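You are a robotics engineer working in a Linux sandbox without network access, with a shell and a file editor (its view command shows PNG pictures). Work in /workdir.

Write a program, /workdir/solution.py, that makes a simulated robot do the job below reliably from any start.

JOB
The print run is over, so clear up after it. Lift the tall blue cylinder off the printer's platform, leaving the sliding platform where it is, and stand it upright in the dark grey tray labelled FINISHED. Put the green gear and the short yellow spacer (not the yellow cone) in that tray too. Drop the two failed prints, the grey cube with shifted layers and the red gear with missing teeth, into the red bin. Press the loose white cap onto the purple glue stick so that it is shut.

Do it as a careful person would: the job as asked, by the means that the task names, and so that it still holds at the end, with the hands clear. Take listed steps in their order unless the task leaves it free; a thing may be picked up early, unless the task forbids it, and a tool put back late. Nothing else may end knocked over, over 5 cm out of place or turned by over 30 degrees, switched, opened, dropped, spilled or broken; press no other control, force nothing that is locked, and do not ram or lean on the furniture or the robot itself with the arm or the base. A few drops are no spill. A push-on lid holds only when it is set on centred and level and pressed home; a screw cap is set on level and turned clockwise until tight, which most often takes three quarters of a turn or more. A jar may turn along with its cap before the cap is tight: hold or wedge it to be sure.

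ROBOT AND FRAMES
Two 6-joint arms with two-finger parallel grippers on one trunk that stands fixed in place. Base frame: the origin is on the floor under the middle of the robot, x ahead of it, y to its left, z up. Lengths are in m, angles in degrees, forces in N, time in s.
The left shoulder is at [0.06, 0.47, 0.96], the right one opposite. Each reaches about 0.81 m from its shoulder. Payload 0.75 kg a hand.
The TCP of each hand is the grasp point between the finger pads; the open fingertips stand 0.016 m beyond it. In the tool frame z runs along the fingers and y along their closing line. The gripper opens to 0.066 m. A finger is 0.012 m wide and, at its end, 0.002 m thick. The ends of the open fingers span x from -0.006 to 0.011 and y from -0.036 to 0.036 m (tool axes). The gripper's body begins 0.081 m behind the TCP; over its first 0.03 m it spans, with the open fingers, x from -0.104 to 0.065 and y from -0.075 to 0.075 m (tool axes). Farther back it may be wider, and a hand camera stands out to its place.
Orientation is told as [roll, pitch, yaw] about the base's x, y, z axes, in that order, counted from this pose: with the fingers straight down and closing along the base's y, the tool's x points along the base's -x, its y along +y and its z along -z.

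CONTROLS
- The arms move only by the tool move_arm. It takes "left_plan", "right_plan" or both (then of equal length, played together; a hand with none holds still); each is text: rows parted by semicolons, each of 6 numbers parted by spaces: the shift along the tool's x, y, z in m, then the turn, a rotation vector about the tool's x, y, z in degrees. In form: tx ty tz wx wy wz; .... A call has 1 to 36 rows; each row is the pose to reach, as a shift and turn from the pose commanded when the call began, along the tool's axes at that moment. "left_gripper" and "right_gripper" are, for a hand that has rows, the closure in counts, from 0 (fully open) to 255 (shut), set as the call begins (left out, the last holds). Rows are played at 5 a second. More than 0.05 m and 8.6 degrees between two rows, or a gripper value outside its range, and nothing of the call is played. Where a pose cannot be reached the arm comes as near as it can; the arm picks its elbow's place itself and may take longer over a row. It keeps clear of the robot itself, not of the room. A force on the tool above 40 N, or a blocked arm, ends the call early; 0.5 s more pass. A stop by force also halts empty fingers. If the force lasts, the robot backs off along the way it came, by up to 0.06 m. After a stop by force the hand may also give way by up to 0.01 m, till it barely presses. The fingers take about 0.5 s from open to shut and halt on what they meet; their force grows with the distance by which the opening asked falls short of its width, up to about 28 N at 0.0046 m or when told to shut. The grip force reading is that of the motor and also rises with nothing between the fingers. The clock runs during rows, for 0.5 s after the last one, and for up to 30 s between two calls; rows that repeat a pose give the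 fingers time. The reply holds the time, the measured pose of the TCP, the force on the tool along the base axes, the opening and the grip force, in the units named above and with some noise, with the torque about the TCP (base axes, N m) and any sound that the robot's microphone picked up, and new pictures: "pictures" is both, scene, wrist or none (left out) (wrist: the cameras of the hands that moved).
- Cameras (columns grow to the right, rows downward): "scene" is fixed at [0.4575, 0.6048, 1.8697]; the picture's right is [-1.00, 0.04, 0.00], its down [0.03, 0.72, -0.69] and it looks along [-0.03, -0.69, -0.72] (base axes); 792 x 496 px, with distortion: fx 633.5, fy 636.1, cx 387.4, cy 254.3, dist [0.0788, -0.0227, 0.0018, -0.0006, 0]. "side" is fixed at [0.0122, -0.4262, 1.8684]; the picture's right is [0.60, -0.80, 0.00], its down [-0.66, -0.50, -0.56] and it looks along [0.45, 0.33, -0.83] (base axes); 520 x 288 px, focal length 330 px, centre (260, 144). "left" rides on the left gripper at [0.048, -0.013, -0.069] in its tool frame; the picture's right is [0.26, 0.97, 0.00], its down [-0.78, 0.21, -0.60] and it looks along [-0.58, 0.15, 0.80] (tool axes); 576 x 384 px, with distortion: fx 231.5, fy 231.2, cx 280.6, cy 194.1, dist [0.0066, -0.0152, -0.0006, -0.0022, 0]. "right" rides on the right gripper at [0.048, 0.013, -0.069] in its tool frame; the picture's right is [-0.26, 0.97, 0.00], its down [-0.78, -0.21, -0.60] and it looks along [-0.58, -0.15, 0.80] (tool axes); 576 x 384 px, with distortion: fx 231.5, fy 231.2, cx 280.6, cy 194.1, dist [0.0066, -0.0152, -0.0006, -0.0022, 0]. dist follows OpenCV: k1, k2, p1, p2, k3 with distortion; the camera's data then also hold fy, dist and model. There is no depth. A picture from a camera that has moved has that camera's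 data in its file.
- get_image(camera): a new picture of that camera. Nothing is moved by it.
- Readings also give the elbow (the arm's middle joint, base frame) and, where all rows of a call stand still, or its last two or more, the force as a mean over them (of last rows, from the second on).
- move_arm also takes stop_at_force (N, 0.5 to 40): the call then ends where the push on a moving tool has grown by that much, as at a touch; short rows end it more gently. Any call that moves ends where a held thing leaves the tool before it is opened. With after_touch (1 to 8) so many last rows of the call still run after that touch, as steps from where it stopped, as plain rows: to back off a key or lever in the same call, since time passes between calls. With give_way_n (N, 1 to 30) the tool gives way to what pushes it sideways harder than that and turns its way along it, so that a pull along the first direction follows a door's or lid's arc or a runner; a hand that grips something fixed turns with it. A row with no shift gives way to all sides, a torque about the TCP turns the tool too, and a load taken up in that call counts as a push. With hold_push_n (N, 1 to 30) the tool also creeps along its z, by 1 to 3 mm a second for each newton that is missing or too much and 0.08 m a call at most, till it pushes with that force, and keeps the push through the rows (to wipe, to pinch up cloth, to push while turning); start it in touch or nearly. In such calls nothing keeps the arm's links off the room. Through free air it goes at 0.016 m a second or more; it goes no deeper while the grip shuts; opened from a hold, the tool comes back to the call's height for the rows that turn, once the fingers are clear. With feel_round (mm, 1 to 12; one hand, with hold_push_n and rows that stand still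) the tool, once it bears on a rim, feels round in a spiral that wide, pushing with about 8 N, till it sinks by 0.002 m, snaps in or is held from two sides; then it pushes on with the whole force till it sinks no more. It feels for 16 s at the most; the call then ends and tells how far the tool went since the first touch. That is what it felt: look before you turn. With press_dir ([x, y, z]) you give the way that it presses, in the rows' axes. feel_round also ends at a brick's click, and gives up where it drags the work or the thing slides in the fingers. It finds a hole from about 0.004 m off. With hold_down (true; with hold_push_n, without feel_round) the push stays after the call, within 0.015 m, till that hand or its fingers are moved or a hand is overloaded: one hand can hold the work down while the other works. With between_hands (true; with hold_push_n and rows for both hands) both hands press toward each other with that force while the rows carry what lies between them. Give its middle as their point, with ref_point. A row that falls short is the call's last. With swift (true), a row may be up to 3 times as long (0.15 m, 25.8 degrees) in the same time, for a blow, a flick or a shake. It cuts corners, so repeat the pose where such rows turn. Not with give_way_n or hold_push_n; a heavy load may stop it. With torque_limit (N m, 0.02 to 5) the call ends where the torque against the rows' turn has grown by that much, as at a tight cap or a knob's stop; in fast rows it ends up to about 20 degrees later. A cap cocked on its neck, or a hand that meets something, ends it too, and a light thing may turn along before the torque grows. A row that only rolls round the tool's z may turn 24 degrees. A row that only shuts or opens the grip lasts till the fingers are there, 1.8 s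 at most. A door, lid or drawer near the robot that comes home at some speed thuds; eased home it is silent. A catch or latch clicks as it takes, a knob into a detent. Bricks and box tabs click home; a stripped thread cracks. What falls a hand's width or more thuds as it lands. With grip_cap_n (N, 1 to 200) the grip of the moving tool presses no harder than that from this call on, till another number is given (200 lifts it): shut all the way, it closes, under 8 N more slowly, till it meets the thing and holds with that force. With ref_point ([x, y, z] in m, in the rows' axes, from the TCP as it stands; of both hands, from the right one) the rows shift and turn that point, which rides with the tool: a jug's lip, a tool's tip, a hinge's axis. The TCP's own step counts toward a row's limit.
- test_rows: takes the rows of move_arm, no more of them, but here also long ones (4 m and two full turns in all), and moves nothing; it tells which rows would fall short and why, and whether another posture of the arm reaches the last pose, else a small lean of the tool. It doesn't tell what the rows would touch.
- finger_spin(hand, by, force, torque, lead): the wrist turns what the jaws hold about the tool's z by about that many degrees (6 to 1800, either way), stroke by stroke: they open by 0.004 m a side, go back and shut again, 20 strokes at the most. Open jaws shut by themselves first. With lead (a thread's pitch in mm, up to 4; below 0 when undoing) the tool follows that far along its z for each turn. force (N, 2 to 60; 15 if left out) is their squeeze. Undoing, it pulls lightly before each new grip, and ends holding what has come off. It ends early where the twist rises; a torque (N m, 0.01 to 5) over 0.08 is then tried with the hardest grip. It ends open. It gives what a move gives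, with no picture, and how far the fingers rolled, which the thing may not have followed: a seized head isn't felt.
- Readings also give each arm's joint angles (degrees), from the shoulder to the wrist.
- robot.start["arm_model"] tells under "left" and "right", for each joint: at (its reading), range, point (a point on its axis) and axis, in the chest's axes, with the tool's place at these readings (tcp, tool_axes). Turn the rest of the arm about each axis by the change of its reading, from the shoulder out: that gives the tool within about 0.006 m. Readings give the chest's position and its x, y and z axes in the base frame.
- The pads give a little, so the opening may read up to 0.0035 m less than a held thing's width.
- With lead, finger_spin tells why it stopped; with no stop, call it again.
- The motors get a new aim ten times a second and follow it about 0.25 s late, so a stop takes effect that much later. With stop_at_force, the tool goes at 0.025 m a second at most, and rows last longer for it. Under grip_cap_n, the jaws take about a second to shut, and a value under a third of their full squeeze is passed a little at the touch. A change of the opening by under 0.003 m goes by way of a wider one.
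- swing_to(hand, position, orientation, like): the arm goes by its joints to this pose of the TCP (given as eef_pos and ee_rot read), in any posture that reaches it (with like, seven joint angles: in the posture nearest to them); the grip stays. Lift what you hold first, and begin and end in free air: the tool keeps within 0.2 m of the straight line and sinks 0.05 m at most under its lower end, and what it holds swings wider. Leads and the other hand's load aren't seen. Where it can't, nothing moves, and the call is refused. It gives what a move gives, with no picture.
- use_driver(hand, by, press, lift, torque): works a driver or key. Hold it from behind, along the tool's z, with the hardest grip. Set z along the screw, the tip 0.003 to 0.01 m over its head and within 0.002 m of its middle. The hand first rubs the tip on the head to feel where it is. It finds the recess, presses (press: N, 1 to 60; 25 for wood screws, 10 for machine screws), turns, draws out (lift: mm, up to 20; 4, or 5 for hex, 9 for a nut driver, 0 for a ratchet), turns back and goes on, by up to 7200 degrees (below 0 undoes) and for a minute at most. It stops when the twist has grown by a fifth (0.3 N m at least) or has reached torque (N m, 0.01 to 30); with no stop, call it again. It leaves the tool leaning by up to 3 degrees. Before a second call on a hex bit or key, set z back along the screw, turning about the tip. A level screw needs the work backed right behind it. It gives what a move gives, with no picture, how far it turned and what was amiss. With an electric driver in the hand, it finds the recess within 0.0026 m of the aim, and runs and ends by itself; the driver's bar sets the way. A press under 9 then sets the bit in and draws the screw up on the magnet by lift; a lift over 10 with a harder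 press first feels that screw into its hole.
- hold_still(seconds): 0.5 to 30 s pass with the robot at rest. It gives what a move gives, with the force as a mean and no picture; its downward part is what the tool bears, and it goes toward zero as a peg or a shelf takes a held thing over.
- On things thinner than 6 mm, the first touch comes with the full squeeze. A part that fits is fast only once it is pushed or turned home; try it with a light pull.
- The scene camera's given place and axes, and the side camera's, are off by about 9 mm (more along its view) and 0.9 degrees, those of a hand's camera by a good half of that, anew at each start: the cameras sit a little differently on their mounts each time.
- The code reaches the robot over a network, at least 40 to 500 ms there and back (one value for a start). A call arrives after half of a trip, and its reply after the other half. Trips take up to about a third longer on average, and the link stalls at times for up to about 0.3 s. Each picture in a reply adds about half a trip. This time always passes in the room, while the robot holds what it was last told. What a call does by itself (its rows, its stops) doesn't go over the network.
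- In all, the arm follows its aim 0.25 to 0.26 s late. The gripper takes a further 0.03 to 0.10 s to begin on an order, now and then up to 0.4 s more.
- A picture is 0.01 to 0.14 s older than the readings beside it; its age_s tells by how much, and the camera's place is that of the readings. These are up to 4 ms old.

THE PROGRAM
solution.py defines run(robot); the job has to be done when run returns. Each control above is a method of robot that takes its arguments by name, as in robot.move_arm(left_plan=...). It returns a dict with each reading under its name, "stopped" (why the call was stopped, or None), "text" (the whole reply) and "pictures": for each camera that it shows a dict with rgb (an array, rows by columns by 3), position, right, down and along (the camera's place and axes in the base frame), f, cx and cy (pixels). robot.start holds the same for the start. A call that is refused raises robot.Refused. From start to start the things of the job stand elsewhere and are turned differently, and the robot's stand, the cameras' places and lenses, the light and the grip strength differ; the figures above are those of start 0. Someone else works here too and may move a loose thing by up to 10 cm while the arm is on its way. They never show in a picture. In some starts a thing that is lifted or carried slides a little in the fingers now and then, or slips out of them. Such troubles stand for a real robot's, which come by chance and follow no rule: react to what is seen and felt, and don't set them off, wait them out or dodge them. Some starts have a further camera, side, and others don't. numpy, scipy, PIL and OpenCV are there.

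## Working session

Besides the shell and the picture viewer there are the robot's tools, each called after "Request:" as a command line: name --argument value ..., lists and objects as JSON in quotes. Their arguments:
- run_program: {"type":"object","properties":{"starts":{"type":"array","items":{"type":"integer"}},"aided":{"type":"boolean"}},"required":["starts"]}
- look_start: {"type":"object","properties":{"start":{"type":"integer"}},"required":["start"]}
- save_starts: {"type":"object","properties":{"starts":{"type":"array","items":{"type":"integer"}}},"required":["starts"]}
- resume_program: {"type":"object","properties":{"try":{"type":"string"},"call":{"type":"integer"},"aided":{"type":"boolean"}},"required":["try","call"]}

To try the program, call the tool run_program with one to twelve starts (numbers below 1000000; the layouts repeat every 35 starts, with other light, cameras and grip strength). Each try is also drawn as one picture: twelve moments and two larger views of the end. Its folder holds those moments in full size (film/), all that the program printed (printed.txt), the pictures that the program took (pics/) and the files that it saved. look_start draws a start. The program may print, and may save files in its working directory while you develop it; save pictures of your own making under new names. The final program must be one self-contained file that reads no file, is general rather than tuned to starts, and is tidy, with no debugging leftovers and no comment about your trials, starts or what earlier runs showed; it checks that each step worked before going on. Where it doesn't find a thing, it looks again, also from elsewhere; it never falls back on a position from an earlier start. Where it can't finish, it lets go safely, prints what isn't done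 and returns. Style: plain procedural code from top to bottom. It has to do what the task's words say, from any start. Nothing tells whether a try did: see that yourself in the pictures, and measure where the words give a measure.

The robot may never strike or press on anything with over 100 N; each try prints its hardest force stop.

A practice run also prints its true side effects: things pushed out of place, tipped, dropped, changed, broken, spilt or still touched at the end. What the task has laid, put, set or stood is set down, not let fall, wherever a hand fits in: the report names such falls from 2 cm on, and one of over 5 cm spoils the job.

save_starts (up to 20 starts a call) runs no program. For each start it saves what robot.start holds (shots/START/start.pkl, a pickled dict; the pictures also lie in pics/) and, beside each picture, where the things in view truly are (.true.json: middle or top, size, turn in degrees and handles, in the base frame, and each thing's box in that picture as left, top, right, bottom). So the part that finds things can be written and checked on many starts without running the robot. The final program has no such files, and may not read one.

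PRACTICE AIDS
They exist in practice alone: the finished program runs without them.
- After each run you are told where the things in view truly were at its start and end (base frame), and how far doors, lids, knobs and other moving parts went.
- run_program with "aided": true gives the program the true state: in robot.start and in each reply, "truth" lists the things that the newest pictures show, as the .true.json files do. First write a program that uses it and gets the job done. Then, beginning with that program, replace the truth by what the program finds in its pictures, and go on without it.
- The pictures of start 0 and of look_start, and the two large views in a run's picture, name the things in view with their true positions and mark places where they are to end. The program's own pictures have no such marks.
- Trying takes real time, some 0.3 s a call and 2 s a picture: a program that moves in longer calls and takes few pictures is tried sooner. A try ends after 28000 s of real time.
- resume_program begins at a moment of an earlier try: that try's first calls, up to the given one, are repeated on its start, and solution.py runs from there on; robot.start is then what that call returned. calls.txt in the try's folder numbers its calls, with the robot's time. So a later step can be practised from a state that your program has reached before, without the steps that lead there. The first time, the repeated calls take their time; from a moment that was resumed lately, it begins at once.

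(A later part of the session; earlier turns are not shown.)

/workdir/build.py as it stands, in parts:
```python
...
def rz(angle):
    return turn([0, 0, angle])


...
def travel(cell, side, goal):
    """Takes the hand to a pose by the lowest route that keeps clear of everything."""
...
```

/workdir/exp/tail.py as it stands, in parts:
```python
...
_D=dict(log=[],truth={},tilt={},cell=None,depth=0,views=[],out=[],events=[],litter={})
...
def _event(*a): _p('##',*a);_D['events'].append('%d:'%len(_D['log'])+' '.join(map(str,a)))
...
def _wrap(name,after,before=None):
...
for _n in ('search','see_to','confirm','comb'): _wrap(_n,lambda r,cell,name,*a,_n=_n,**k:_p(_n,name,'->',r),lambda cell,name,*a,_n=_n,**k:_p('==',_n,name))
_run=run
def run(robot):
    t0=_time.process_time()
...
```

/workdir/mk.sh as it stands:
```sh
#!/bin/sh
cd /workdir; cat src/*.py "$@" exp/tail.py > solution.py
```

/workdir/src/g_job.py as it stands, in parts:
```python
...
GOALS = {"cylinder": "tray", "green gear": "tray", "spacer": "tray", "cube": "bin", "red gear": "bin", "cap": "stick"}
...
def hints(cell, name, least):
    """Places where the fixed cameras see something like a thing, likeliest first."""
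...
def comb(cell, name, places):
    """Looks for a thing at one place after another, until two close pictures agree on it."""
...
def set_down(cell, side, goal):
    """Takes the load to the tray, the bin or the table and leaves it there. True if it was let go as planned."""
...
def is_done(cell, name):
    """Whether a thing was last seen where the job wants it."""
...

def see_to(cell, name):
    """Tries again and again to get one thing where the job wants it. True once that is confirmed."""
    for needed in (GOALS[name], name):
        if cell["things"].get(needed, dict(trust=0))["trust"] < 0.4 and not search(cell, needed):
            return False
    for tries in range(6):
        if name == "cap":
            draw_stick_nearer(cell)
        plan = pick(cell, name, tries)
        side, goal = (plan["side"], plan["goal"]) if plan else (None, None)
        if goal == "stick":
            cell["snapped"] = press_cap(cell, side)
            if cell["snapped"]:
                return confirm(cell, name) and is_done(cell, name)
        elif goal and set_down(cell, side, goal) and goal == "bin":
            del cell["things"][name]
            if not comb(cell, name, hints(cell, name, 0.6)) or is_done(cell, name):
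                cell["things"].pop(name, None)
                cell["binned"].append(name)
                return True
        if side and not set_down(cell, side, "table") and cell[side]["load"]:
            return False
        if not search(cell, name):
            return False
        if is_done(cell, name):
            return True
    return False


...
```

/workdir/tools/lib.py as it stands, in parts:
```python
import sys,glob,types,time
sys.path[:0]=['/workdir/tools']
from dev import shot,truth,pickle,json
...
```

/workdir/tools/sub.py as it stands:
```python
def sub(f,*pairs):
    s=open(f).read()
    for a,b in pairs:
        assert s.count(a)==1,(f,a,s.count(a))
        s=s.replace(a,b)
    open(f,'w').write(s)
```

Request:
run_program --starts '[724,760,796]' --aided true

```text
start 724: the program ran to its end; ended at 474 s after 231 calls; force stops 0; side effects: spacer was let fall 3 cm into its place; picture: runs/018_start724/film.png
truly, at the start (base frame, m): cylinder middle [0.669, -0.332, 1.113], turned 90.0 degrees; finished tray top [0.51, -0.35, 0.944], turned 90.0 degrees; cube with shifted layers middle [0.375, -0.21, 0.952], turned -166.0 degrees; reject bin middle [0.53, -0.09, 1.002], turned 90.0 degrees; gear with missing teeth middle [0.346, -0.115, 0.948], turned 47.0 degrees; gear middle [0.35, -0.342, 0.948], turned -161.0 degrees; spacer middle [0.372, -0.435, 0.952], turned 162.0 degrees; glue stick middle [0.466, 0.07, 0.982], turned -98.0 degrees; finished tray middle [0.51, -0.35, 0.957], turned 90.0 degrees; cone middle [0.633, 0.485, 0.971], turned 136.0 degrees; star knob middle [0.633, 0.585, 0.958], turned 116.0 degrees; sample tray middle [0.665, 0.535, 0.955], turned 87.0 degrees; print platform middle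 [0.689, -0.332, 1.036], slid to 0.0 (shut 0.0, open 0.16); bench scale tare button middle [0.614, 0.24, 0.959], slid to -0.0 (shut 0.0, open 0.002); gear middle [0.695, 0.485, 0.952], turned 162.0 degrees
truly, at the end (base frame, m): cylinder middle [0.544, -0.304, 1.013], turned 96.0 degrees; finished tray top [0.51, -0.35, 0.944], turned 90.0 degrees; cube with shifted layers middle [0.541, -0.067, 0.958], turned 133.0 degrees; reject bin middle [0.53, -0.09, 1.002], turned 90.0 degrees; gear middle [0.489, -0.37, 0.952], turned 175.0 degrees; spacer middle [0.547, -0.395, 0.956], turned 171.0 degrees; glue stick middle [0.466, 0.07, 0.982], turned -98.0 degrees; finished tray middle [0.51, -0.35, 0.957], turned 90.0 degrees; cone middle [0.633, 0.485, 0.971], turned 136.0 degrees; star knob middle [0.633, 0.585, 0.958], turned 116.0 degrees; sample tray middle [0.665, 0.535, 0.955], turned 87.0 degrees; print platform middle [0.689, -0.332, 1.036], slid to 0.0 (shut 0.0, open 0.16); bench scale tare button middle [0.614, 0.24, 0.959], slid to -0.0 (shut 0.0, open 0.002)
truly, parts that move: print platform slides from 0 (shut) to 160 (open) mm: 0 at the start, 0 to 0 on the way, 0 at the end; bench scale tare button slides from 0 (shut) to 2 (open) mm: -0 at the start, -0 to -0 on the way, -0 at the end; printer print key slides from 0 (shut) to 3 (open) mm: -0 at the start, -0 to -0 on the way, -0 at the end; printer stop key slides from 0 (shut) to 3 (open) mm: -0 at the start, -0 to -0 on the way, -0 at the end; upright cable chain slides from -2 (shut) to 168 (open) mm: 0.2 at the start, 0.2 to 0.2 on the way, 0.2 at the end; print head slides from -5 (shut) to 125 (open) mm: -0 at the start, -0 to -0 on the way, -0 at the end; printer heat key slides from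 0 (shut) to 3 (open) mm: -0 at the start, -0 to -0 on the way, -0 at the end; filament feed lever turns from 0 (shut) to 60 (open) degrees: -0 at the start, -0 to -0 on the way, -0 at the end
Not done, or not confirmed: cube to the bin, red gear to the bin, cap to the stick
calls 220 cpu 58 pics 90 23:DROP cylinder; 46:DROP green gear; 60:DROP spacer; 74:DROP cube; 122:DROP red gear; 170:DROP cap

start 760: the program ran to its end; ended at 384 s after 206 calls; force stops 0; side effects: spacer yellow was dropped, not set down; spacer was let fall 5 cm into its place; picture: runs/018_start760/film.png
truly, at the start (base frame, m): cylinder middle [0.669, -0.382, 1.113], turned 90.0 degrees; finished tray top [0.51, -0.4, 0.944], turned 90.0 degrees; cube with shifted layers middle [0.348, -0.271, 0.952], turned 37.0 degrees; reject bin middle [0.53, -0.14, 1.002], turned 90.0 degrees; gear with missing teeth middle [0.352, -0.183, 0.948], turned -5.0 degrees; gear middle [0.373, -0.35, 0.948], turned 24.0 degrees; spacer middle [0.375, -0.529, 0.952], turned 153.0 degrees; glue stick middle [0.559, 0.028, 0.982], turned 118.0 degrees; finished tray middle [0.51, -0.4, 0.957], turned 90.0 degrees; cone middle [0.633, 0.435, 0.971], turned 136.0 degrees; star knob middle [0.633, 0.535, 0.958], turned 116.0 degrees; print platform middle [0.689, -0.382, 1.036], slid to 0.0 (shut 0.0, open 0.16); sample tray middle [0.665, 0.485, 0.955], turned 87.0 degrees; gear middle [0.695, 0.435, 0.952], turned 162.0 degrees; test cube middle [0.695, 0.535, 0.956], turned 163.0 degrees
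truly, at the end (base frame, m): cylinder middle [0.535, -0.35, 1.013], turned 78.0 degrees; finished tray top [0.51, -0.4, 0.944], turned 90.0 degrees; cube with shifted layers middle [0.517, -0.108, 0.956], turned 160.0 degrees; reject bin middle [0.53, -0.14, 1.002], turned 90.0 degrees; gear with missing teeth middle [0.459, -0.17, 0.952], turned -12.0 degrees; gear middle [0.488, -0.419, 0.952], turned 11.0 degrees; spacer middle [0.545, -0.432, 0.956], turned 172.0 degrees; glue stick middle [0.559, 0.028, 0.982], turned 118.0 degrees; finished tray middle [0.51, -0.4, 0.957], turned 90.0 degrees; cone middle [0.633, 0.435, 0.971], turned 136.0 degrees; star knob middle [0.633, 0.535, 0.958], turned 116.0 degrees; print platform middle [0.689, -0.382, 1.036], slid to 0.0 (shut 0.0, open 0.16); sample tray middle [0.665, 0.485, 0.955], turned 87.0 degrees
truly, parts that move: print platform slides from 0 (shut) to 160 (open) mm: 0 at the start, 0 to 0 on the way, 0 at the end; bench scale tare button slides from 0 (shut) to 2 (open) mm: -0 at the start, -0 to -0 on the way, -0 at the end; printer stop key slides from 0 (shut) to 3 (open) mm: -0 at the start, -0 to -0 on the way, -0 at the end; printer print key slides from 0 (shut) to 3 (open) mm: -0 at the start, -0 to -0 on the way, -0 at the end; printer home key slides from 0 (shut) to 3 (open) mm: -0 at the start, -0 to -0 on the way, -0 at the end; print head slides from -5 (shut) to 125 (open) mm: -0 at the start, -0 to -0 on the way, -0 at the end; printer heat key slides from 0 (shut) to 3 (open) mm: -0 at the start, -0 to -0 on the way, -0 at the end; filament feed lever turns from 0 (shut) to 60 (open) degrees: -0 at the start, -0 to -0 on the way, -0 at the end
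Not done, or not confirmed: cube to the bin, cap to the stick
calls 195 cpu 46 pics 74 23:DROP cylinder; 48:DROP green gear; 62:DROP spacer; 76:DROP cube; 77:litter cube moved 8; 126:DROP red gear; 141:DROP cap

start 796: the program ran to its end; ended at 413 s after 206 calls; force stops 0; side effects: spacer was let fall 4 cm into its place; picture: runs/018_start796/film.png
truly, at the start (base frame, m): cylinder middle [0.619, -0.382, 1.113], turned 90.0 degrees; finished tray top [0.46, -0.4, 0.944], turned 90.0 degrees; cube with shifted layers middle [0.271, -0.221, 0.952], turned 27.0 degrees; reject bin middle [0.48, -0.14, 1.002], turned 90.0 degrees; gear with missing teeth middle [0.305, -0.15, 0.948], turned 54.0 degrees; gear middle [0.313, -0.344, 0.948], turned -84.0 degrees; spacer middle [0.269, -0.458, 0.952], turned 101.0 degrees; glue stick middle [0.472, 0.134, 0.982], turned 46.0 degrees; finished tray middle [0.46, -0.4, 0.957], turned 90.0 degrees; cone middle [0.583, 0.435, 0.971], turned 136.0 degrees; star knob middle [0.583, 0.535, 0.958], turned 116.0 degrees; print platform middle [0.639, -0.382, 1.036], slid to 0.0 (shut 0.0, open 0.16); sample tray middle [0.615, 0.485, 0.955], turned 87.0 degrees; gear middle [0.645, 0.435, 0.952], turned 162.0 degrees; test cube middle [0.645, 0.535, 0.956], turned 163.0 degrees; cube with shifted layers middle [0.446, -0.116, 0.956], turned -179.0 degrees
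truly, at the end (base frame, m): cylinder middle [0.481, -0.344, 1.013], turned 76.0 degrees; finished tray top [0.46, -0.4, 0.944], turned 90.0 degrees; reject bin middle [0.48, -0.14, 1.002], turned 90.0 degrees; gear with missing teeth middle [0.418, -0.169, 0.952], turned 48.0 degrees; gear middle [0.435, -0.416, 0.952], turned -100.0 degrees; spacer middle [0.495, -0.442, 0.956], turned 109.0 degrees; glue stick middle [0.472, 0.134, 0.982], turned 46.0 degrees; finished tray middle [0.46, -0.4, 0.957], turned 90.0 degrees; cone middle [0.583, 0.435, 0.971], turned 136.0 degrees; star knob middle [0.583, 0.535, 0.958], turned 116.0 degrees; print platform middle [0.639, -0.382, 1.036], slid to 0.0 (shut 0.0, open 0.16); sample tray middle [0.615, 0.485, 0.955], turned 87.0 degrees; glue stick cap middle [0.435, 0.145, 0.954], turned 17.0 degrees; gear middle [0.645, 0.435, 0.952], turned 162.0 degrees; test cube middle [0.645, 0.535, 0.956], turned 163.0 degrees; cube with shifted layers middle [0.445, -0.121, 0.956], turned -167.0 degrees
truly, parts that move: print platform slides from 0 (shut) to 160 (open) mm: 0 at the start, 0 to 0 on the way, 0 at the end; bench scale tare button slides from 0 (shut) to 2 (open) mm: -0 at the start, -0 to -0 on the way, -0 at the end; printer stop key slides from 0 (shut) to 3 (open) mm: -0 at the start, -0 to -0 on the way, -0 at the end; printer heat key slides from 0 (shut) to 3 (open) mm: -0 at the start, -0 to -0 on the way, -0 at the end; printer print key slides from 0 (shut) to 3 (open) mm: -0 at the start, -0 to -0 on the way, -0 at the end; printer home key slides from 0 (shut) to 3 (open) mm: -0 at the start, -0 to -0 on the way, -0 at the end; upright cable chain slides from -2 (shut) to 168 (open) mm: 0.2 at the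 start, 0.2 to 0.2 on the way, 0.2 at the end; print head slides from -5 (shut) to 125 (open) mm: -0 at the start, -0 to -0 on the way, -0 at the end
Not done, or not confirmed: cube to the bin, cap to the stick
calls 195 cpu 46 pics 73 23:DROP cylinder; 47:DROP green gear; 62:DROP spacer; 76:DROP cube; 125:DROP red gear; 140:DROP cap
```

```bash
cd /workdir && python3 - <<'EOF'
import sys;sys.path.insert(0,'/workdir/tools')
from sub import sub
sub('src/g_job.py',('''        elif goal and set_down(cell, side, goal) and goal == "bin":
            del cell["things"][name]
            if not comb(cell, name, hints(cell, name, 0.6)) or is_done(cell, name):
                cell["things"].pop(name, None)
                cell["binned"].append(name)
                return True
        if side and not set_down(cell, side, "table") and cell[side]["load"]:
            return False
''','''        elif goal:
            set_down(cell, side, goal)
        if side and not set_down(cell, side, "table") and cell[side]["load"]:
            return False
        if GOALS[name] == "bin" and is_done(cell, name) and stayed_in_bin(cell, name):
            return True
'''),
('''def see_to(cell, name):''','''def stayed_in_bin(cell, name):
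    """Checks that a thing that fell over the bin shows nowhere on the table, and if so stops tracking it."""
    del cell["things"][name]
    if comb(cell, name, hints(cell, name, 0.6)) and not is_done(cell, name):
        return False
    cell["things"].pop(name, None)
    cell["binned"].append(name)
    return True


def see_to(cell, name):'''))
EOF
sed -i 's/^_DROP=.*/_DROP={}/' exp/tail.py; ./mk.sh
for d in runs/01[2-7]_*; do p=$(awk '/== see_to cap/,0' $d/trace.txt | grep -c " rel "); s=$(grep -c "== search" $d/trace.txt); c=$(grep -c "== comb" $d/trace.txt); m=$(grep -E "MISSING" $d/trace.txt | grep -v "see scene\|see side" | awk '{print $5}' | sort | uniq -c | tr -s ' \n' ' '); f=$(grep -c "slide False\|travel.*False" $d/trace.txt); echo "${d:5} capslides $p search $s comb $c false $f missing$m"; done
```

```text
012_start25 capslides 9 search 4 comb 2 false 0 missing 1 bin 2 tray 
012_start27 capslides 7 search 3 comb 2 false 0 missing 1 bin 2 tray 
012_start28 capslides 10 search 4 comb 2 false 1 missing 1 bin 2 tray 
012_start29 capslides 8 search 4 comb 2 false 0 missing 1 bin 2 tray 
012_start30 capslides 7 search 4 comb 2 false 0 missing 1 bin 2 tray 
012_start31 capslides 8 search 4 comb 2 false 0 missing 2 bin 2 tray 
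013_start105 capslides 7 search 3 comb 2 false 0 missing 1 bin 2 tray 
013_start141 capslides 7 search 5 comb 2 false 0 missing 4 tray 
013_start212 capslides 13 search 4 comb 2 false 0 missing 1 bin 3 tray 
013_start283 capslides 11 search 5 comb 2 false 0 missing 1 bin 2 stick 2 tray 
013_start32 capslides 9 search 9 comb 3 false 1 missing 1 bin 6 table 12 tray 
013_start33 capslides 9 search 3 comb 2 false 0 missing 1 bin 2 tray 
013_start34 capslides 8 search 4 comb 2 false 0 missing 2 bin 2 tray 
013_start354 capslides 7 search 3 comb 2 false 0 missing 1 bin 2 tray 
014_start112 capslides 13 search 4 comb 2 false 0 missing 1 bin 1 red 3 tray 
014_start148 capslides 8 search 5 comb 2 false 0 missing 1 bin 3 tray 
014_start184 capslides 9 search 3 comb 2 false 0 missing 2 bin 2 tray 
014_start220 capslides 9 search 7 comb 2 false 0 missing 1 bin 1 stick 1 table 3 tray 
014_start256 capslides 8 search 10 comb 2 false 0 missing 14 cube 2 tray 
014_start32 capslides 13 search 5 comb 2 false 0 missing 1 bin 3 tray 
014_start40 capslides 8 search 3 comb 2 false 0 missing 2 bin 2 tray 
014_start76 capslides 9 search 5 comb 2 false 0 missing 1 bin 3 tray 
016_start256 capslides 8 search 4 comb 2 false 0 missing 1 bin 2 tray 
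016_start292 capslides 8 search 4 comb 2 false 0 missing 2 bin 2 tray 
016_start328 capslides 8 search 3 comb 2 false 0 missing 1 bin 2 tray 
016_start364 capslides 19 search 3 comb 2 false 0 missing 2 bin 1 stick 2 tray 
016_start400 capslides 18 search 7 comb 2 false 0 missing 1 bin 1 green 4 tray 
016_start436 capslides 8 search 3 comb 2 false 0 missing 1 bin 2 tray 
016_start472 capslides 14 search 6 comb 2 false 0 missing 1 bin 2 tray 
016_start508 capslides 13 search 7 comb 2 false 0 missing 1 bin 4 tray 
016_start544 capslides 8 search 4 comb 2 false 0 missing 2 bin 2 tray 
016_start580 capslides 13 search 5 comb 2 false 0 missing 2 bin 3 tray 
017_start616 capslides 13 search 13 comb 2 false 0 missing 1 bin 1 cube 6 tray 
017_start652 capslides 8 search 7 comb 2 false 0 missing 1 bin 3 tray 
017_start688 capslides 8 search 8 comb 2 false 0 missing 2 bin 2 tray 
```

```bash
cd /workdir && python3 - <<'EOF'
import sys;sys.path.insert(0,'/workdir/tools')
from sub import sub
sub('exp/tail.py',("_run=run\n","""_SHIFT={'cylinder':'tray','cube':'bin','cap':'stick'}
def _shift(r,cell,name,*a):
    if r and name in _SHIFT:
        g=_SHIFT.pop(name);rng=np.random.default_rng(len(_D['log'])+int(1e5*abs(cell['errors'][0])));d=rz(rng.uniform(100,260))[:,0]*rng.uniform(.03,.08)
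        cell['things'][g]['at']=cell['things'][g]['at']+d;_event('SHIFT',g,d*1000)
_wrap('pick',_shift)
_run=run
"""))
EOF
./mk.sh
```

```text
(no output)
```

Request:
run_program --starts '[832,868,904,940]' --aided true

```text
start 832: the program ran to its end; ended at 220 s after 146 calls; force stops 0; side effects: none; picture: runs/019_start832/film.png
truly, at the start (base frame, m): cylinder middle [0.619, -0.182, 1.113], turned 90.0 degrees; finished tray top [0.434, -0.26, 0.944], turned -92.0 degrees; cube with shifted layers middle [0.429, -0.071, 0.952], turned 139.0 degrees; reject bin middle [0.48, 0.06, 1.002], turned 90.0 degrees; gear with missing teeth middle [0.302, 0.035, 0.948], turned -34.0 degrees; gear middle [0.292, -0.116, 0.948], turned -149.0 degrees; spacer middle [0.315, -0.203, 0.952], turned 26.0 degrees; glue stick middle [0.406, 0.371, 0.982], turned 127.0 degrees; finished tray middle [0.434, -0.26, 0.957], turned -92.0 degrees; bench scale tare button middle [0.564, 0.39, 0.959], slid to -0.0 (shut 0.0, open 0.002); glue stick cap middle [0.34, 0.16, 0.954], turned 90.0 degrees; cone middle [0.583, 0.635, 0.971], turned 136.0 degrees; bench scale middle [0.65, 0.445, 0.949], turned -90.0 degrees; gear middle [0.645, 0.635, 0.952], turned 162.0 degrees; sample tray middle [0.615, 0.685, 0.955], turned 87.0 degrees; star knob middle [0.583, 0.735, 0.958], turned 116.0 degrees
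truly, at the end (base frame, m): cylinder middle [0.456, -0.209, 1.013], turned 98.0 degrees; finished tray top [0.434, -0.26, 0.944], turned -92.0 degrees; cube with shifted layers middle [0.466, 0.059, 0.956], turned 19.0 degrees; reject bin middle [0.48, 0.06, 1.002], turned 90.0 degrees; gear with missing teeth middle [0.434, 0.031, 0.964], turned -117.0 degrees; gear middle [0.409, -0.276, 0.952], turned 154.0 degrees; spacer middle [0.467, -0.305, 0.956], turned 11.0 degrees; glue stick middle [0.404, 0.371, 0.982], turned 128.0 degrees; glue stick cap middle [0.404, 0.371, 1.022], turned 125.0 degrees; finished tray middle [0.434, -0.26, 0.957], turned -92.0 degrees; bench scale tare button middle [0.564, 0.39, 0.959], slid to -0.0 (shut 0.0, open 0.002); cone middle [0.583, 0.635, 0.971], turned 136.0 degrees; bench scale middle [0.65, 0.445, 0.949], turned -90.0 degrees; gear middle [0.645, 0.635, 0.952], turned 162.0 degrees; sample tray middle [0.615, 0.685, 0.955], turned 87.0 degrees; star knob middle [0.583, 0.735, 0.958], turned 116.0 degrees
truly, parts that move: bench scale tare button slides from 0 (shut) to 2 (open) mm: -0 at the start, -0 to -0 on the way, -0 at the end; printer print key slides from 0 (shut) to 3 (open) mm: -0 at the start, -0 to -0 on the way, -0 at the end; printer home key slides from 0 (shut) to 3 (open) mm: -0 at the start, -0 to -0 on the way, -0 at the end; printer park key slides from 0 (shut) to 3 (open) mm: -0 at the start, -0 to -0 on the way, -0 at the end; print platform slides from 0 (shut) to 160 (open) mm: 0 at the start, 0 to 0 on the way, 0 at the end; printer stop key slides from 0 (shut) to 3 (open) mm: -0 at the start, -0 to -0 on the way, -0 at the end; printer heat key slides from 0 (shut) to 3 (open) mm: -0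 at the start, -0 to -0 on the way, -0 at the end; upright cable chain slides from -2 (shut) to 168 (open) mm: 0.2 at the start, 0.2 to 0.2 on the way, 0.2 at the end
All done.
calls 147 cpu 22 pics 51 23:SHIFT tray [-55.5  50.7   0. ]; 81:moved cube [5. 5. 4.] tilt 10; 84:SHIFT bin [-41.9   2.4   0. ]; 108:moved cube [17.  9.  0.] tilt 180; 122:SHIFT stick [-27.5 -58.7   0. ]

start 868: the program ran to its end; ended at 284 s after 151 calls; force stops 0; side effects: none; picture: runs/019_start868/film.png
truly, at the start (base frame, m): cylinder middle [0.669, -0.332, 1.113], turned 90.0 degrees; finished tray top [0.51, -0.35, 0.944], turned 90.0 degrees; cube with shifted layers middle [0.369, -0.169, 0.952], turned -15.0 degrees; reject bin middle [0.53, -0.09, 1.002], turned 90.0 degrees; gear with missing teeth middle [0.36, -0.068, 0.948], turned -7.0 degrees; gear middle [0.362, -0.321, 0.948], turned 112.0 degrees; spacer middle [0.338, -0.48, 0.952], turned 103.0 degrees; glue stick middle [0.478, 0.129, 0.982], turned -29.0 degrees; finished tray middle [0.51, -0.35, 0.957], turned 90.0 degrees; cone middle [0.633, 0.485, 0.971], turned 136.0 degrees; star knob middle [0.633, 0.585, 0.958], turned 116.0 degrees; sample tray middle [0.665, 0.535, 0.955], turned 87.0 degrees; print platform middle [0.689, -0.332, 1.036], slid to 0.0 (shut 0.0, open 0.16); bench scale tare button middle [0.614, 0.24, 0.959], slid to -0.0 (shut 0.0, open 0.002); gear middle [0.695, 0.485, 0.952], turned 162.0 degrees
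truly, at the end (base frame, m): cylinder middle [0.529, -0.302, 1.013], turned 96.0 degrees; finished tray top [0.51, -0.349, 0.944], turned 90.0 degrees; cube with shifted layers middle [0.537, -0.053, 0.956], turned 24.0 degrees; reject bin middle [0.53, -0.09, 1.002], turned 90.0 degrees; gear middle [0.488, -0.367, 0.952], turned 101.0 degrees; spacer middle [0.546, -0.381, 0.956], turned 122.0 degrees; glue stick middle [0.477, 0.127, 0.982], turned -29.0 degrees; finished tray middle [0.51, -0.349, 0.957], turned 90.0 degrees; cone middle [0.633, 0.485, 0.971], turned 136.0 degrees; glue stick cap middle [0.477, 0.127, 1.022], turned 105.0 degrees; star knob middle [0.633, 0.585, 0.958], turned 116.0 degrees; sample tray middle [0.665, 0.535, 0.955], turned 87.0 degrees; bench scale tare button middle [0.614, 0.24, 0.959], slid to -0.0 (shut 0.0, open 0.002)
truly, parts that move: print platform slides from 0 (shut) to 160 (open) mm: 0 at the start, 0 to 0 on the way, 0 at the end; bench scale tare button slides from 0 (shut) to 2 (open) mm: -0 at the start, -0 to -0 on the way, -0 at the end; printer stop key slides from 0 (shut) to 3 (open) mm: -0 at the start, -0 to -0 on the way, -0 at the end; printer print key slides from 0 (shut) to 3 (open) mm: -0 at the start, -0 to -0 on the way, -0 at the end; printer home key slides from 0 (shut) to 3 (open) mm: -0 at the start, -0 to -0 on the way, -0 at the end; printer park key slides from 0 (shut) to 3 (open) mm: -0 at the start, -0 to -0 on the way, -0 at the end; upright cable chain slides from -2 (shut) to 168 (open) mm: 0.2 at the start, 0.2 to 0.3 on the way, 0.3 at the end; print head slides from -5 (shut) to 125 (open) mm: -0 at the start, -0 to -0 on the way, -0 at the end
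All done.
calls 152 cpu 22 pics 55 24:SHIFT tray [-28.9 -24.4   0. ]; 90:SHIFT bin [-25.4 -71.3   0. ]; 114:litter cube moved 11; 130:SHIFT stick [-31.2  28.2   0. ]

start 904: the program ran to its end; ended at 255 s after 164 calls; force stops 0; side effects: none; picture: runs/019_start904/film.png
truly, at the start (base frame, m): cylinder middle [0.669, -0.332, 1.113], turned 90.0 degrees; finished tray top [0.51, -0.35, 0.944], turned 90.0 degrees; cube with shifted layers middle [0.331, -0.144, 0.952], turned -90.0 degrees; reject bin middle [0.53, -0.09, 1.002], turned 90.0 degrees; gear with missing teeth middle [0.329, -0.058, 0.948], turned -80.0 degrees; gear middle [0.323, -0.237, 0.948], turned 5.0 degrees; spacer middle [0.364, -0.365, 0.952], turned -35.0 degrees; glue stick middle [0.509, 0.029, 0.982], turned -116.0 degrees; finished tray middle [0.51, -0.35, 0.957], turned 90.0 degrees; cone middle [0.633, 0.485, 0.971], turned 136.0 degrees; star knob middle [0.633, 0.585, 0.958], turned 116.0 degrees; sample tray middle [0.665, 0.535, 0.955], turned 87.0 degrees; print platform middle [0.689, -0.332, 1.036], slid to 0.0 (shut 0.0, open 0.16); bench scale tare button middle [0.614, 0.24, 0.959], slid to -0.0 (shut 0.0, open 0.002); gear middle [0.695, 0.485, 0.952], turned 162.0 degrees
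truly, at the end (base frame, m): cylinder middle [0.539, -0.302, 1.013], turned 93.0 degrees; finished tray top [0.51, -0.349, 0.944], turned 90.0 degrees; cube with shifted layers middle [0.547, -0.062, 0.956], turned -140.0 degrees; reject bin middle [0.53, -0.09, 1.002], turned 90.0 degrees; gear with missing teeth middle [0.462, -0.12, 0.952], turned -95.0 degrees; gear middle [0.49, -0.367, 0.952], turned -36.0 degrees; spacer middle [0.547, -0.393, 0.956], turned -40.0 degrees; glue stick middle [0.508, 0.03, 0.982], turned -116.0 degrees; finished tray middle [0.51, -0.349, 0.957], turned 90.0 degrees; cone middle [0.633, 0.485, 0.971], turned 136.0 degrees; star knob middle [0.633, 0.585, 0.958], turned 116.0 degrees; sample tray middle [0.665, 0.535, 0.955], turned 87.0 degrees; print platform middle [0.689, -0.332, 1.036], slid to 0.0 (shut 0.0, open 0.16); bench scale tare button middle [0.614, 0.24, 0.959], slid to -0.0 (shut 0.0, open 0.002)
truly, parts that move: print platform slides from 0 (shut) to 160 (open) mm: 0 at the start, 0 to 0 on the way, 0 at the end; bench scale tare button slides from 0 (shut) to 2 (open) mm: -0 at the start, -0 to -0 on the way, -0 at the end; printer print key slides from 0 (shut) to 3 (open) mm: -0 at the start, -0 to -0 on the way, -0 at the end; printer stop key slides from 0 (shut) to 3 (open) mm: -0 at the start, -0 to -0 on the way, -0 at the end; printer home key slides from 0 (shut) to 3 (open) mm: -0 at the start, -0 to -0 on the way, -0 at the end; upright cable chain slides from -2 (shut) to 168 (open) mm: 0.2 at the start, 0.2 to 0.2 on the way, 0.2 at the end; print head slides from -5 (shut) to 125 (open) mm: -0 at the start, -0 to -0 on the way, -0 at the end; printer heat key slides from 0 (shut) to 3 (open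) mm: -0 at the start, -0 to -0 on the way, -0 at the end
All done.
calls 165 cpu 25 pics 56 24:SHIFT tray [-38.    0.3   0. ]; 88:SHIFT bin [-22.8  26.2   0. ]; 134:SHIFT stick [-49.1 -19.2   0. ]

start 940: the program ran to its end; ended at 312 s after 154 calls; force stops 0; side effects: none; picture: runs/019_start940/film.png
truly, at the start (base frame, m): cylinder middle [0.619, -0.182, 1.113], turned 90.0 degrees; finished tray top [0.46, -0.2, 0.944], turned 90.0 degrees; cube with shifted layers middle [0.36, -0.111, 0.952], turned 172.0 degrees; reject bin middle [0.48, 0.06, 1.002], turned 90.0 degrees; gear with missing teeth middle [0.281, 0.047, 0.948], turned -46.0 degrees; gear middle [0.297, -0.089, 0.948], turned 2.0 degrees; spacer middle [0.293, -0.373, 0.952], turned -28.0 degrees; glue stick middle [0.447, 0.331, 0.982], turned -22.0 degrees; bench scale tare button middle [0.564, 0.39, 0.959], slid to -0.0 (shut 0.0, open 0.002); glue stick cap middle [0.34, 0.16, 0.954], turned 90.0 degrees; finished tray middle [0.46, -0.2, 0.957], turned 90.0 degrees; cone middle [0.583, 0.635, 0.971], turned 136.0 degrees; bench scale middle [0.65, 0.445, 0.949], turned -90.0 degrees; gear middle [0.645, 0.635, 0.952], turned 162.0 degrees; sample tray middle [0.615, 0.685, 0.955], turned 87.0 degrees; star knob middle [0.583, 0.735, 0.958], turned 116.0 degrees
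truly, at the end (base frame, m): cylinder middle [0.483, -0.149, 1.013], turned 100.0 degrees; finished tray top [0.46, -0.2, 0.944], turned 90.0 degrees; cube with shifted layers middle [0.468, 0.04, 0.956], turned -132.0 degrees; reject bin middle [0.48, 0.06, 1.002], turned 90.0 degrees; gear with missing teeth middle [0.415, 0.031, 0.952], turned -39.0 degrees; gear middle [0.439, -0.218, 0.952], turned -21.0 degrees; spacer middle [0.497, -0.243, 0.956], turned -30.0 degrees; glue stick middle [0.446, 0.331, 0.982], turned -22.0 degrees; glue stick cap middle [0.446, 0.331, 1.022], turned 124.0 degrees; bench scale tare button middle [0.564, 0.39, 0.959], slid to -0.0 (shut 0.0, open 0.002); finished tray middle [0.46, -0.2, 0.957], turned 90.0 degrees; cone middle [0.583, 0.635, 0.971], turned 136.0 degrees; bench scale middle [0.65, 0.445, 0.949], turned -90.0 degrees
truly, parts that move: bench scale tare button slides from 0 (shut) to 2 (open) mm: -0 at the start, -0 to -0 on the way, -0 at the end; printer print key slides from 0 (shut) to 3 (open) mm: -0 at the start, -0 to -0 on the way, -0 at the end; printer home key slides from 0 (shut) to 3 (open) mm: -0 at the start, -0 to -0 on the way, -0 at the end; printer park key slides from 0 (shut) to 3 (open) mm: -0 at the start, -0 to -0 on the way, -0 at the end; printer stop key slides from 0 (shut) to 3 (open) mm: -0 at the start, -0 to -0 on the way, -0 at the end; print platform slides from 0 (shut) to 160 (open) mm: 0 at the start, 0 to 0 on the way, 0 at the end; printer heat key slides from 0 (shut) to 3 (open) mm: -0 at the start, -0 to -0 on the way, -0 at the end; upright cable chain slides from -2 (shut) to 168 (open) mm: 0.2 at the start, 0.2 to 0.3 on the way, 0.3 at the end
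All done.
calls 155 cpu 31 pics 53 24:SHIFT tray [-49.7 -48.4   0. ]; 85:SHIFT bin [-14.3 -58.9   0. ]; 99:moved red gear [  4. -21.   0.] tilt 0; 100:moved red gear [ 15. -66.   0.] tilt 0; 130:SHIFT stick [-51.9  -2.6   0. ]
```

```bash
cd /workdir && ls && wc -l src/*.py && cat mk.sh && sed -n 1,200p exp/tail.py
```

```text
build.py
exp
mk.sh
old
pics
runs
shots
solution.py
src
start0
tools
view
   73 src/a_head.py
   96 src/b_shapes.py
  298 src/c_vision.py
  188 src/d_arm.py
  347 src/e_world.py
  252 src/f_plan.py
  358 src/g_job.py
 1612 total
#!/bin/sh
cd /workdir; cat src/*.py "$@" exp/tail.py > solution.py


# ---- development harness
import pickle as _pk, time as _time, traceback as _tb, sys as _sys
np.set_printoptions(suppress=True,linewidth=220,precision=1)
_N={'cylinder':'cylinder','finished tray':'tray','cube with shifted layers':'cube','reject bin':'bin','gear with missing teeth':'red gear','gear':'green gear','spacer':'spacer','glue stick':'stick','glue stick cap':'cap'}
_NOSIDE=False
_DROP={}
_D=dict(log=[],truth={},tilt={},cell=None,depth=0,views=[],out=[],events=[],litter={})
def _p(*a): _D['out'].append(' '.join(['%3d'%len(_D['log']),' '*_D['depth'],*map(str,a)]))
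def _event(*a): _p('##',*a);_D['events'].append('%d:'%len(_D['log'])+' '.join(map(str,a)))
def _truth(r):
    T=[(_N[t['name']],np.array(t['centre']),t.get('tilt',0)) for t in r.get('truth') or [] if t['name'] in _N and 'centre' in t]
    for k,c,_ in T:
        if k=='bin' and not _D['litter']: _D['litter']={'cube':c+[-.034,.024,-.046],'red gear':c+[.04,-.009,-.05]}
    cell=_D['cell'];held=[cell[s]['load']['name'] for s in SIDE if cell[s]['load']] if cell else []
    for k in set(t[0] for t in T):
        same=[t for t in T if t[0]==k]
        if k in _D['litter']:
            j=int(np.argmin([np.linalg.norm(t[1]-_D['litter'][k]) for t in same]))
            d=np.linalg.norm(same[j][1]-_D['litter'][k])
            if len(same)>1 or d<.02:
                if d>.006: _event('litter',k,'moved %.0f'%(d*1000))
                _D['litter'][k]=same.pop(j)[1]
        if not same: continue
        _,c,tilt=same[0];old=_D['truth'].get(k)
        if old is not None and k not in held and k not in _D.get('washeld',[]) and (np.linalg.norm(c-old)>.006 or abs(tilt-_D['tilt'][k])>15): _event('moved',k,(c-old)*1000,'tilt',tilt)
        _D['truth'][k]=c;_D['tilt'][k]=tilt
    _D['washeld']=[k for k in _D.get('washeld',[]) if k not in [t[0] for t in T]]+held
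class _Robot:
    def __init__(s,r): s.r=r;s.start=dict(r.start,pictures={k:v for k,v in r.start['pictures'].items() if k!='side' or not _NOSIDE});s.Refused=r.Refused;_D['log'].append(('start',{},r.start));_truth(r.start)
    def __getattr__(s,n):
        def f(**k):
            try: r=getattr(s.r,n)(**k)
            except s.Refused as e: _event('REFUSED',n,e);_D['log'].append((n,k,dict(refused=str(e))));raise
            cell=_D['cell']
            for h in SIDE:
                ld=cell and cell[h]['load']
                if ld and n=='move_arm' and ld['name'] in _DROP:
                    _DROP[ld['name']]-=1
                    if _DROP[ld['name']]==0:
                        del _DROP[ld['name']];_event('DROP',ld['name']);still={h+'_plan':'0 0 0 0 0 0;0 0 0 0 0 0'}
                        s.r.move_arm(**still,**{h+'_gripper':int(255*(1-(cell[h]['gap']+.006)/.066))})
                        r=s.r.move_arm(**still,**{h+'_gripper':255},**({'pictures':k['pictures']} if 'pictures' in k else {}))
            _D['log'].append((n,k,r));_truth(r)
            extra=[l for l in r['text'].split('\n') if not l.startswith(('left_','right_','left joints','right joints','clock','chest','picture','truth','taken')) and l.strip() and 'joints allow' not in l]
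            if r.get('stopped'): _event('stop',r.get('stopped')[:50])
            extra=[l for l in extra if not l.startswith('stops so far')]
            if extra: _p('!!',' / '.join(extra)[:300])
            return r
        return f
def _wrap(name,after,before=None):
    g=globals()
    if name not in g: return
    f=g[name]
    def w(*a,**k):
        if before: before(*a,**k)
        _D['depth']+=1
        try: r=f(*a,**k)
        finally: _D['depth']-=1
        if after: after(r,*a,**k)
        return r
    g[name]=w
def _err(cell,k):
    t=cell['things'].get(k)
    for s in SIDE:
        if cell[s]['load'] and cell[s]['load']['name']==k: t=held_pose(cell,s)
    return (middle(t)-_D['truth'][k])*1000 if t and k in _D['truth'] else ''
def _obs(r,cell,cam,pic,wanted=None):
    _D['cell']=cell;ld=cam in SIDE and cell[cam]['load']
    _p('see',cam,'want',wanted,('OK' if wanted in r else 'MISSING') if wanted else '',_err(cell,wanted),','.join(sorted(x[:3] for x in r)),('load %s %s lean %.1f/%s'%(ld['at']*1000,_err(cell,ld['name']),lean(held_pose(cell,cam)),_D['tilt'].get(ld['name'])) if ld else ''))
    _D['views'].append(dict(call=len(_D['log'])-1,cam=cam,shown=r,state=_pk.dumps({k:({a:b for a,b in v.items() if a!='album'} if k in SIDE else v) for k,v in cell.items() if k not in('robot',)})))
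def _slide(r,cell,side,goal,tol=None,**k):
    t=tool_pose(cell,side);_p('slide',r,(goal['at']*1000).round(),'miss',(t['at']-goal['at'])*1000,'%.1f'%np.linalg.norm(turn_vector(t['turn']@goal['turn'].T)),'F',cell[side]['force'].round(),*(('rel',(held_pose(cell,side)['at']-cell['things']['stick']['at'])*1000,(_D['truth']['cap']-_D['truth']['stick'])*1000+[0,0,28.5]) if cell[side]['load'] and cell[side]['load']['name']=='cap' and 'cap' in _D['truth'] and np.linalg.norm((_D['truth']['cap']-_D['truth']['stick'])[:2])<.02 else ()))
def _travel(r,cell,side,goal):
    t=tool_pose(cell,side);_p('travel',side,r,(goal['at']*1000).round(),'tilt %.0f'%tilt_of(goal),'miss %.0f'%(np.linalg.norm(t['at']-goal['at'])*1000),'q',cell[side]['angles'].round().astype(int))
_wrap('observe',_obs);_wrap('slide',_slide);_wrap('travel',_travel)
_wrap('set_gap',lambda r,cell,side,g:_p('gap %.1f -> %.1f'%(g*1000,cell[side]['gap']*1000)))
_wrap('adopt',lambda r,cell,view,fit:r and len(_D['log'])>1 and _p('adopt',view['camera'],fit['name'],(fit['at']*1000).round(),'%.2f'%fit['sure'],_err(cell,fit['name'])))
_wrap('choose_plan',lambda r,cell,name,*a:_p('plan',name,r and (r['goal'],r['side'],round(tilt_of(r['tool'])),round(r['room']*1000),round(r['merit']))))
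_wrap('get_bearings',lambda r,cell,*a:_p('surveyed',{k[:3]:str(np.round(_err(cell,k))) if k in _D['truth'] else '' for k in cell['things']}))
for _n in ('search','see_to','confirm','comb'): _wrap(_n,lambda r,cell,name,*a,_n=_n,**k:_p(_n,name,'->',r),lambda cell,name,*a,_n=_n,**k:_p('==',_n,name))
_SHIFT={'cylinder':'tray','cube':'bin','cap':'stick'}
def _shift(r,cell,name,*a):
    if r and name in _SHIFT:
        g=_SHIFT.pop(name);rng=np.random.default_rng(len(_D['log'])+int(1e5*abs(cell['errors'][0])));d=rz(rng.uniform(100,260))[:,0]*rng.uniform(.03,.08)
        cell['things'][g]['at']=cell['things'][g]['at']+d;_event('SHIFT',g,d*1000)
_wrap('pick',_shift)
_run=run
def run(robot):
    t0=_time.process_time()
    try: _run(_Robot(robot))
    except Exception: _event('CRASH');_D['out'].append(_tb.format_exc());print(_tb.format_exc()[-500:])
    finally:
        print('calls',len(_D['log']),'cpu %.0f'%(_time.process_time()-t0),'pics',sum(len(r.get('pictures',{})) for _,_,r in _D['log']),'; '.join(_D['events'])[:400])
        open('trace.txt','w').write('\n'.join(_D['out'])+'\n')
        for _,_,r in _D['log']:
            for p in r.get('pictures',{}).values(): p['rgb']=cv2.imencode('.png',p['rgb'])[1]
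        _pk.dump((_D['log'],_D['views']),open('log.pkl','wb'))
```

```bash
cd /workdir && ls runs | tail -20 && sed -n 60,100p runs/019_start832/trace.txt
```

```text
016_start256
016_start292
016_start328
016_start364
016_start400
016_start436
016_start472
016_start508
016_start544
016_start580
017_start616
017_start652
017_start688
018_start724
018_start760
018_start796
019_start832
019_start868
019_start904
019_start940
 52    == confirm green gear
 53     travel right True [ 409. -277. 1102.] tilt 0 miss 0 q [ 28   8  71   3 101   0]
 54     see right want green gear OK [ 0.4 -0.5  0.1] cub,cyl,gre,spa,tra 
 54    confirm green gear -> True
 54   search green gear -> True
 54  see_to green gear -> True
 54  == see_to spacer
 54    plan spacer ('tray', 'right', 15, 14, 20)
 55    travel right True [ 302. -212. 1023.] tilt 15 miss 2 q [ 48 -10 109  -2  67  20]
 56    see right want spacer OK [ 0.5 -1.2  0.1] cub,cyl,red,spa,tra 
 57    slide True [ 310. -208.  988.] miss [ 0.2 -0.1  1.5] 0.4 F [1. 2. 7.]
 58    see right want spacer OK [ 0.5 -1.2  0. ] cub,cyl,spa,tra 
 59    slide True [ 316. -204.  961.] miss [-0.2  0.3 -0.3] 0.4 F [1. 3. 8.]
 60    gap 0.0 -> 32.1
 61    slide True [ 316. -204.  980.] miss [ 0.4 -0.1  0.1] 0.3 F [  0.  -1. -10.]
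 62    slide True [ 312. -206. 1014.] miss [ 0.5  0.6 -0.2] 0.1 F [  2.   1. -10.]
 63    see right want None   bin,cap,cyl,gre,red,spa,tra load [ 6.   0.  19.2] [ 2.  -1.4 -0.1] lean 0.4/0
 64   travel right True [ 467. -305. 1014.] tilt 15 miss 2 q [22  6 92  1 67 10]
 65   see right want tray MISSING [-0.6 -1.5  0.4] cyl,gre,spa load [ 6.2  0.  19.2] [ 0.   0.1 -2.1] lean 0.5/0
 66   see scene want tray OK [-0.7 -1.5  0.4] bin,cap,cyl,gre,red,tra 
 67   slide True [ 466. -305.  976.] miss [0.2 0.2 0. ] 0.3 F [2. 1. 6.]
 68   slide True [ 466. -305.  959.] miss [ 1.3 -0.2  3.4] 0.5 F [ 6.  4. 14.]
 69   gap 42.6 -> 42.9
 70   slide True [ 468. -305. 1002.] miss [-0.4 -1.1  0.8] 0.3 F [ 0. -2. -9.]
 71   slide True [ 460. -307. 1031.] miss [-0.1  0.7 -0.3] 0.5 F [  0.  -0. -10.]
 71   == search spacer
 71    == confirm spacer
 72     gap 66.0 -> 65.9
 73     travel right True [ 467. -306. 1106.] tilt 0 miss 1 q [ 21  18  56   3 106   0]
 74     see right want spacer OK [-0.4  0.   0.1] cub,cyl,gre,spa,tra 
 74    confirm spacer -> True
 74   search spacer -> True
 74  see_to spacer -> True
 74  == see_to cube
 74    plan cube ('bin', 'right', 45, 13, 5)
 75    gap 55.0 -> 54.8
 76    travel right True [ 387.  -99. 1007.] tilt 45 miss 2 q [ 54   4 106 -30  32  46]
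 77    see right want cube OK [-0.4 -1.6  0.5] bin,cub 
 78    slide True [409. -85. 981.] miss [-0.5  0.5  0.3] 0.2 F [-9. -9.  1.]
 79    see right want cube OK [-0.4 -1.5  0.5] bin,cub 
 80    slide True [426. -74. 961.] miss [-0.8  0.3 -0. ] 0.2 F [-11. -12.   1.]
```

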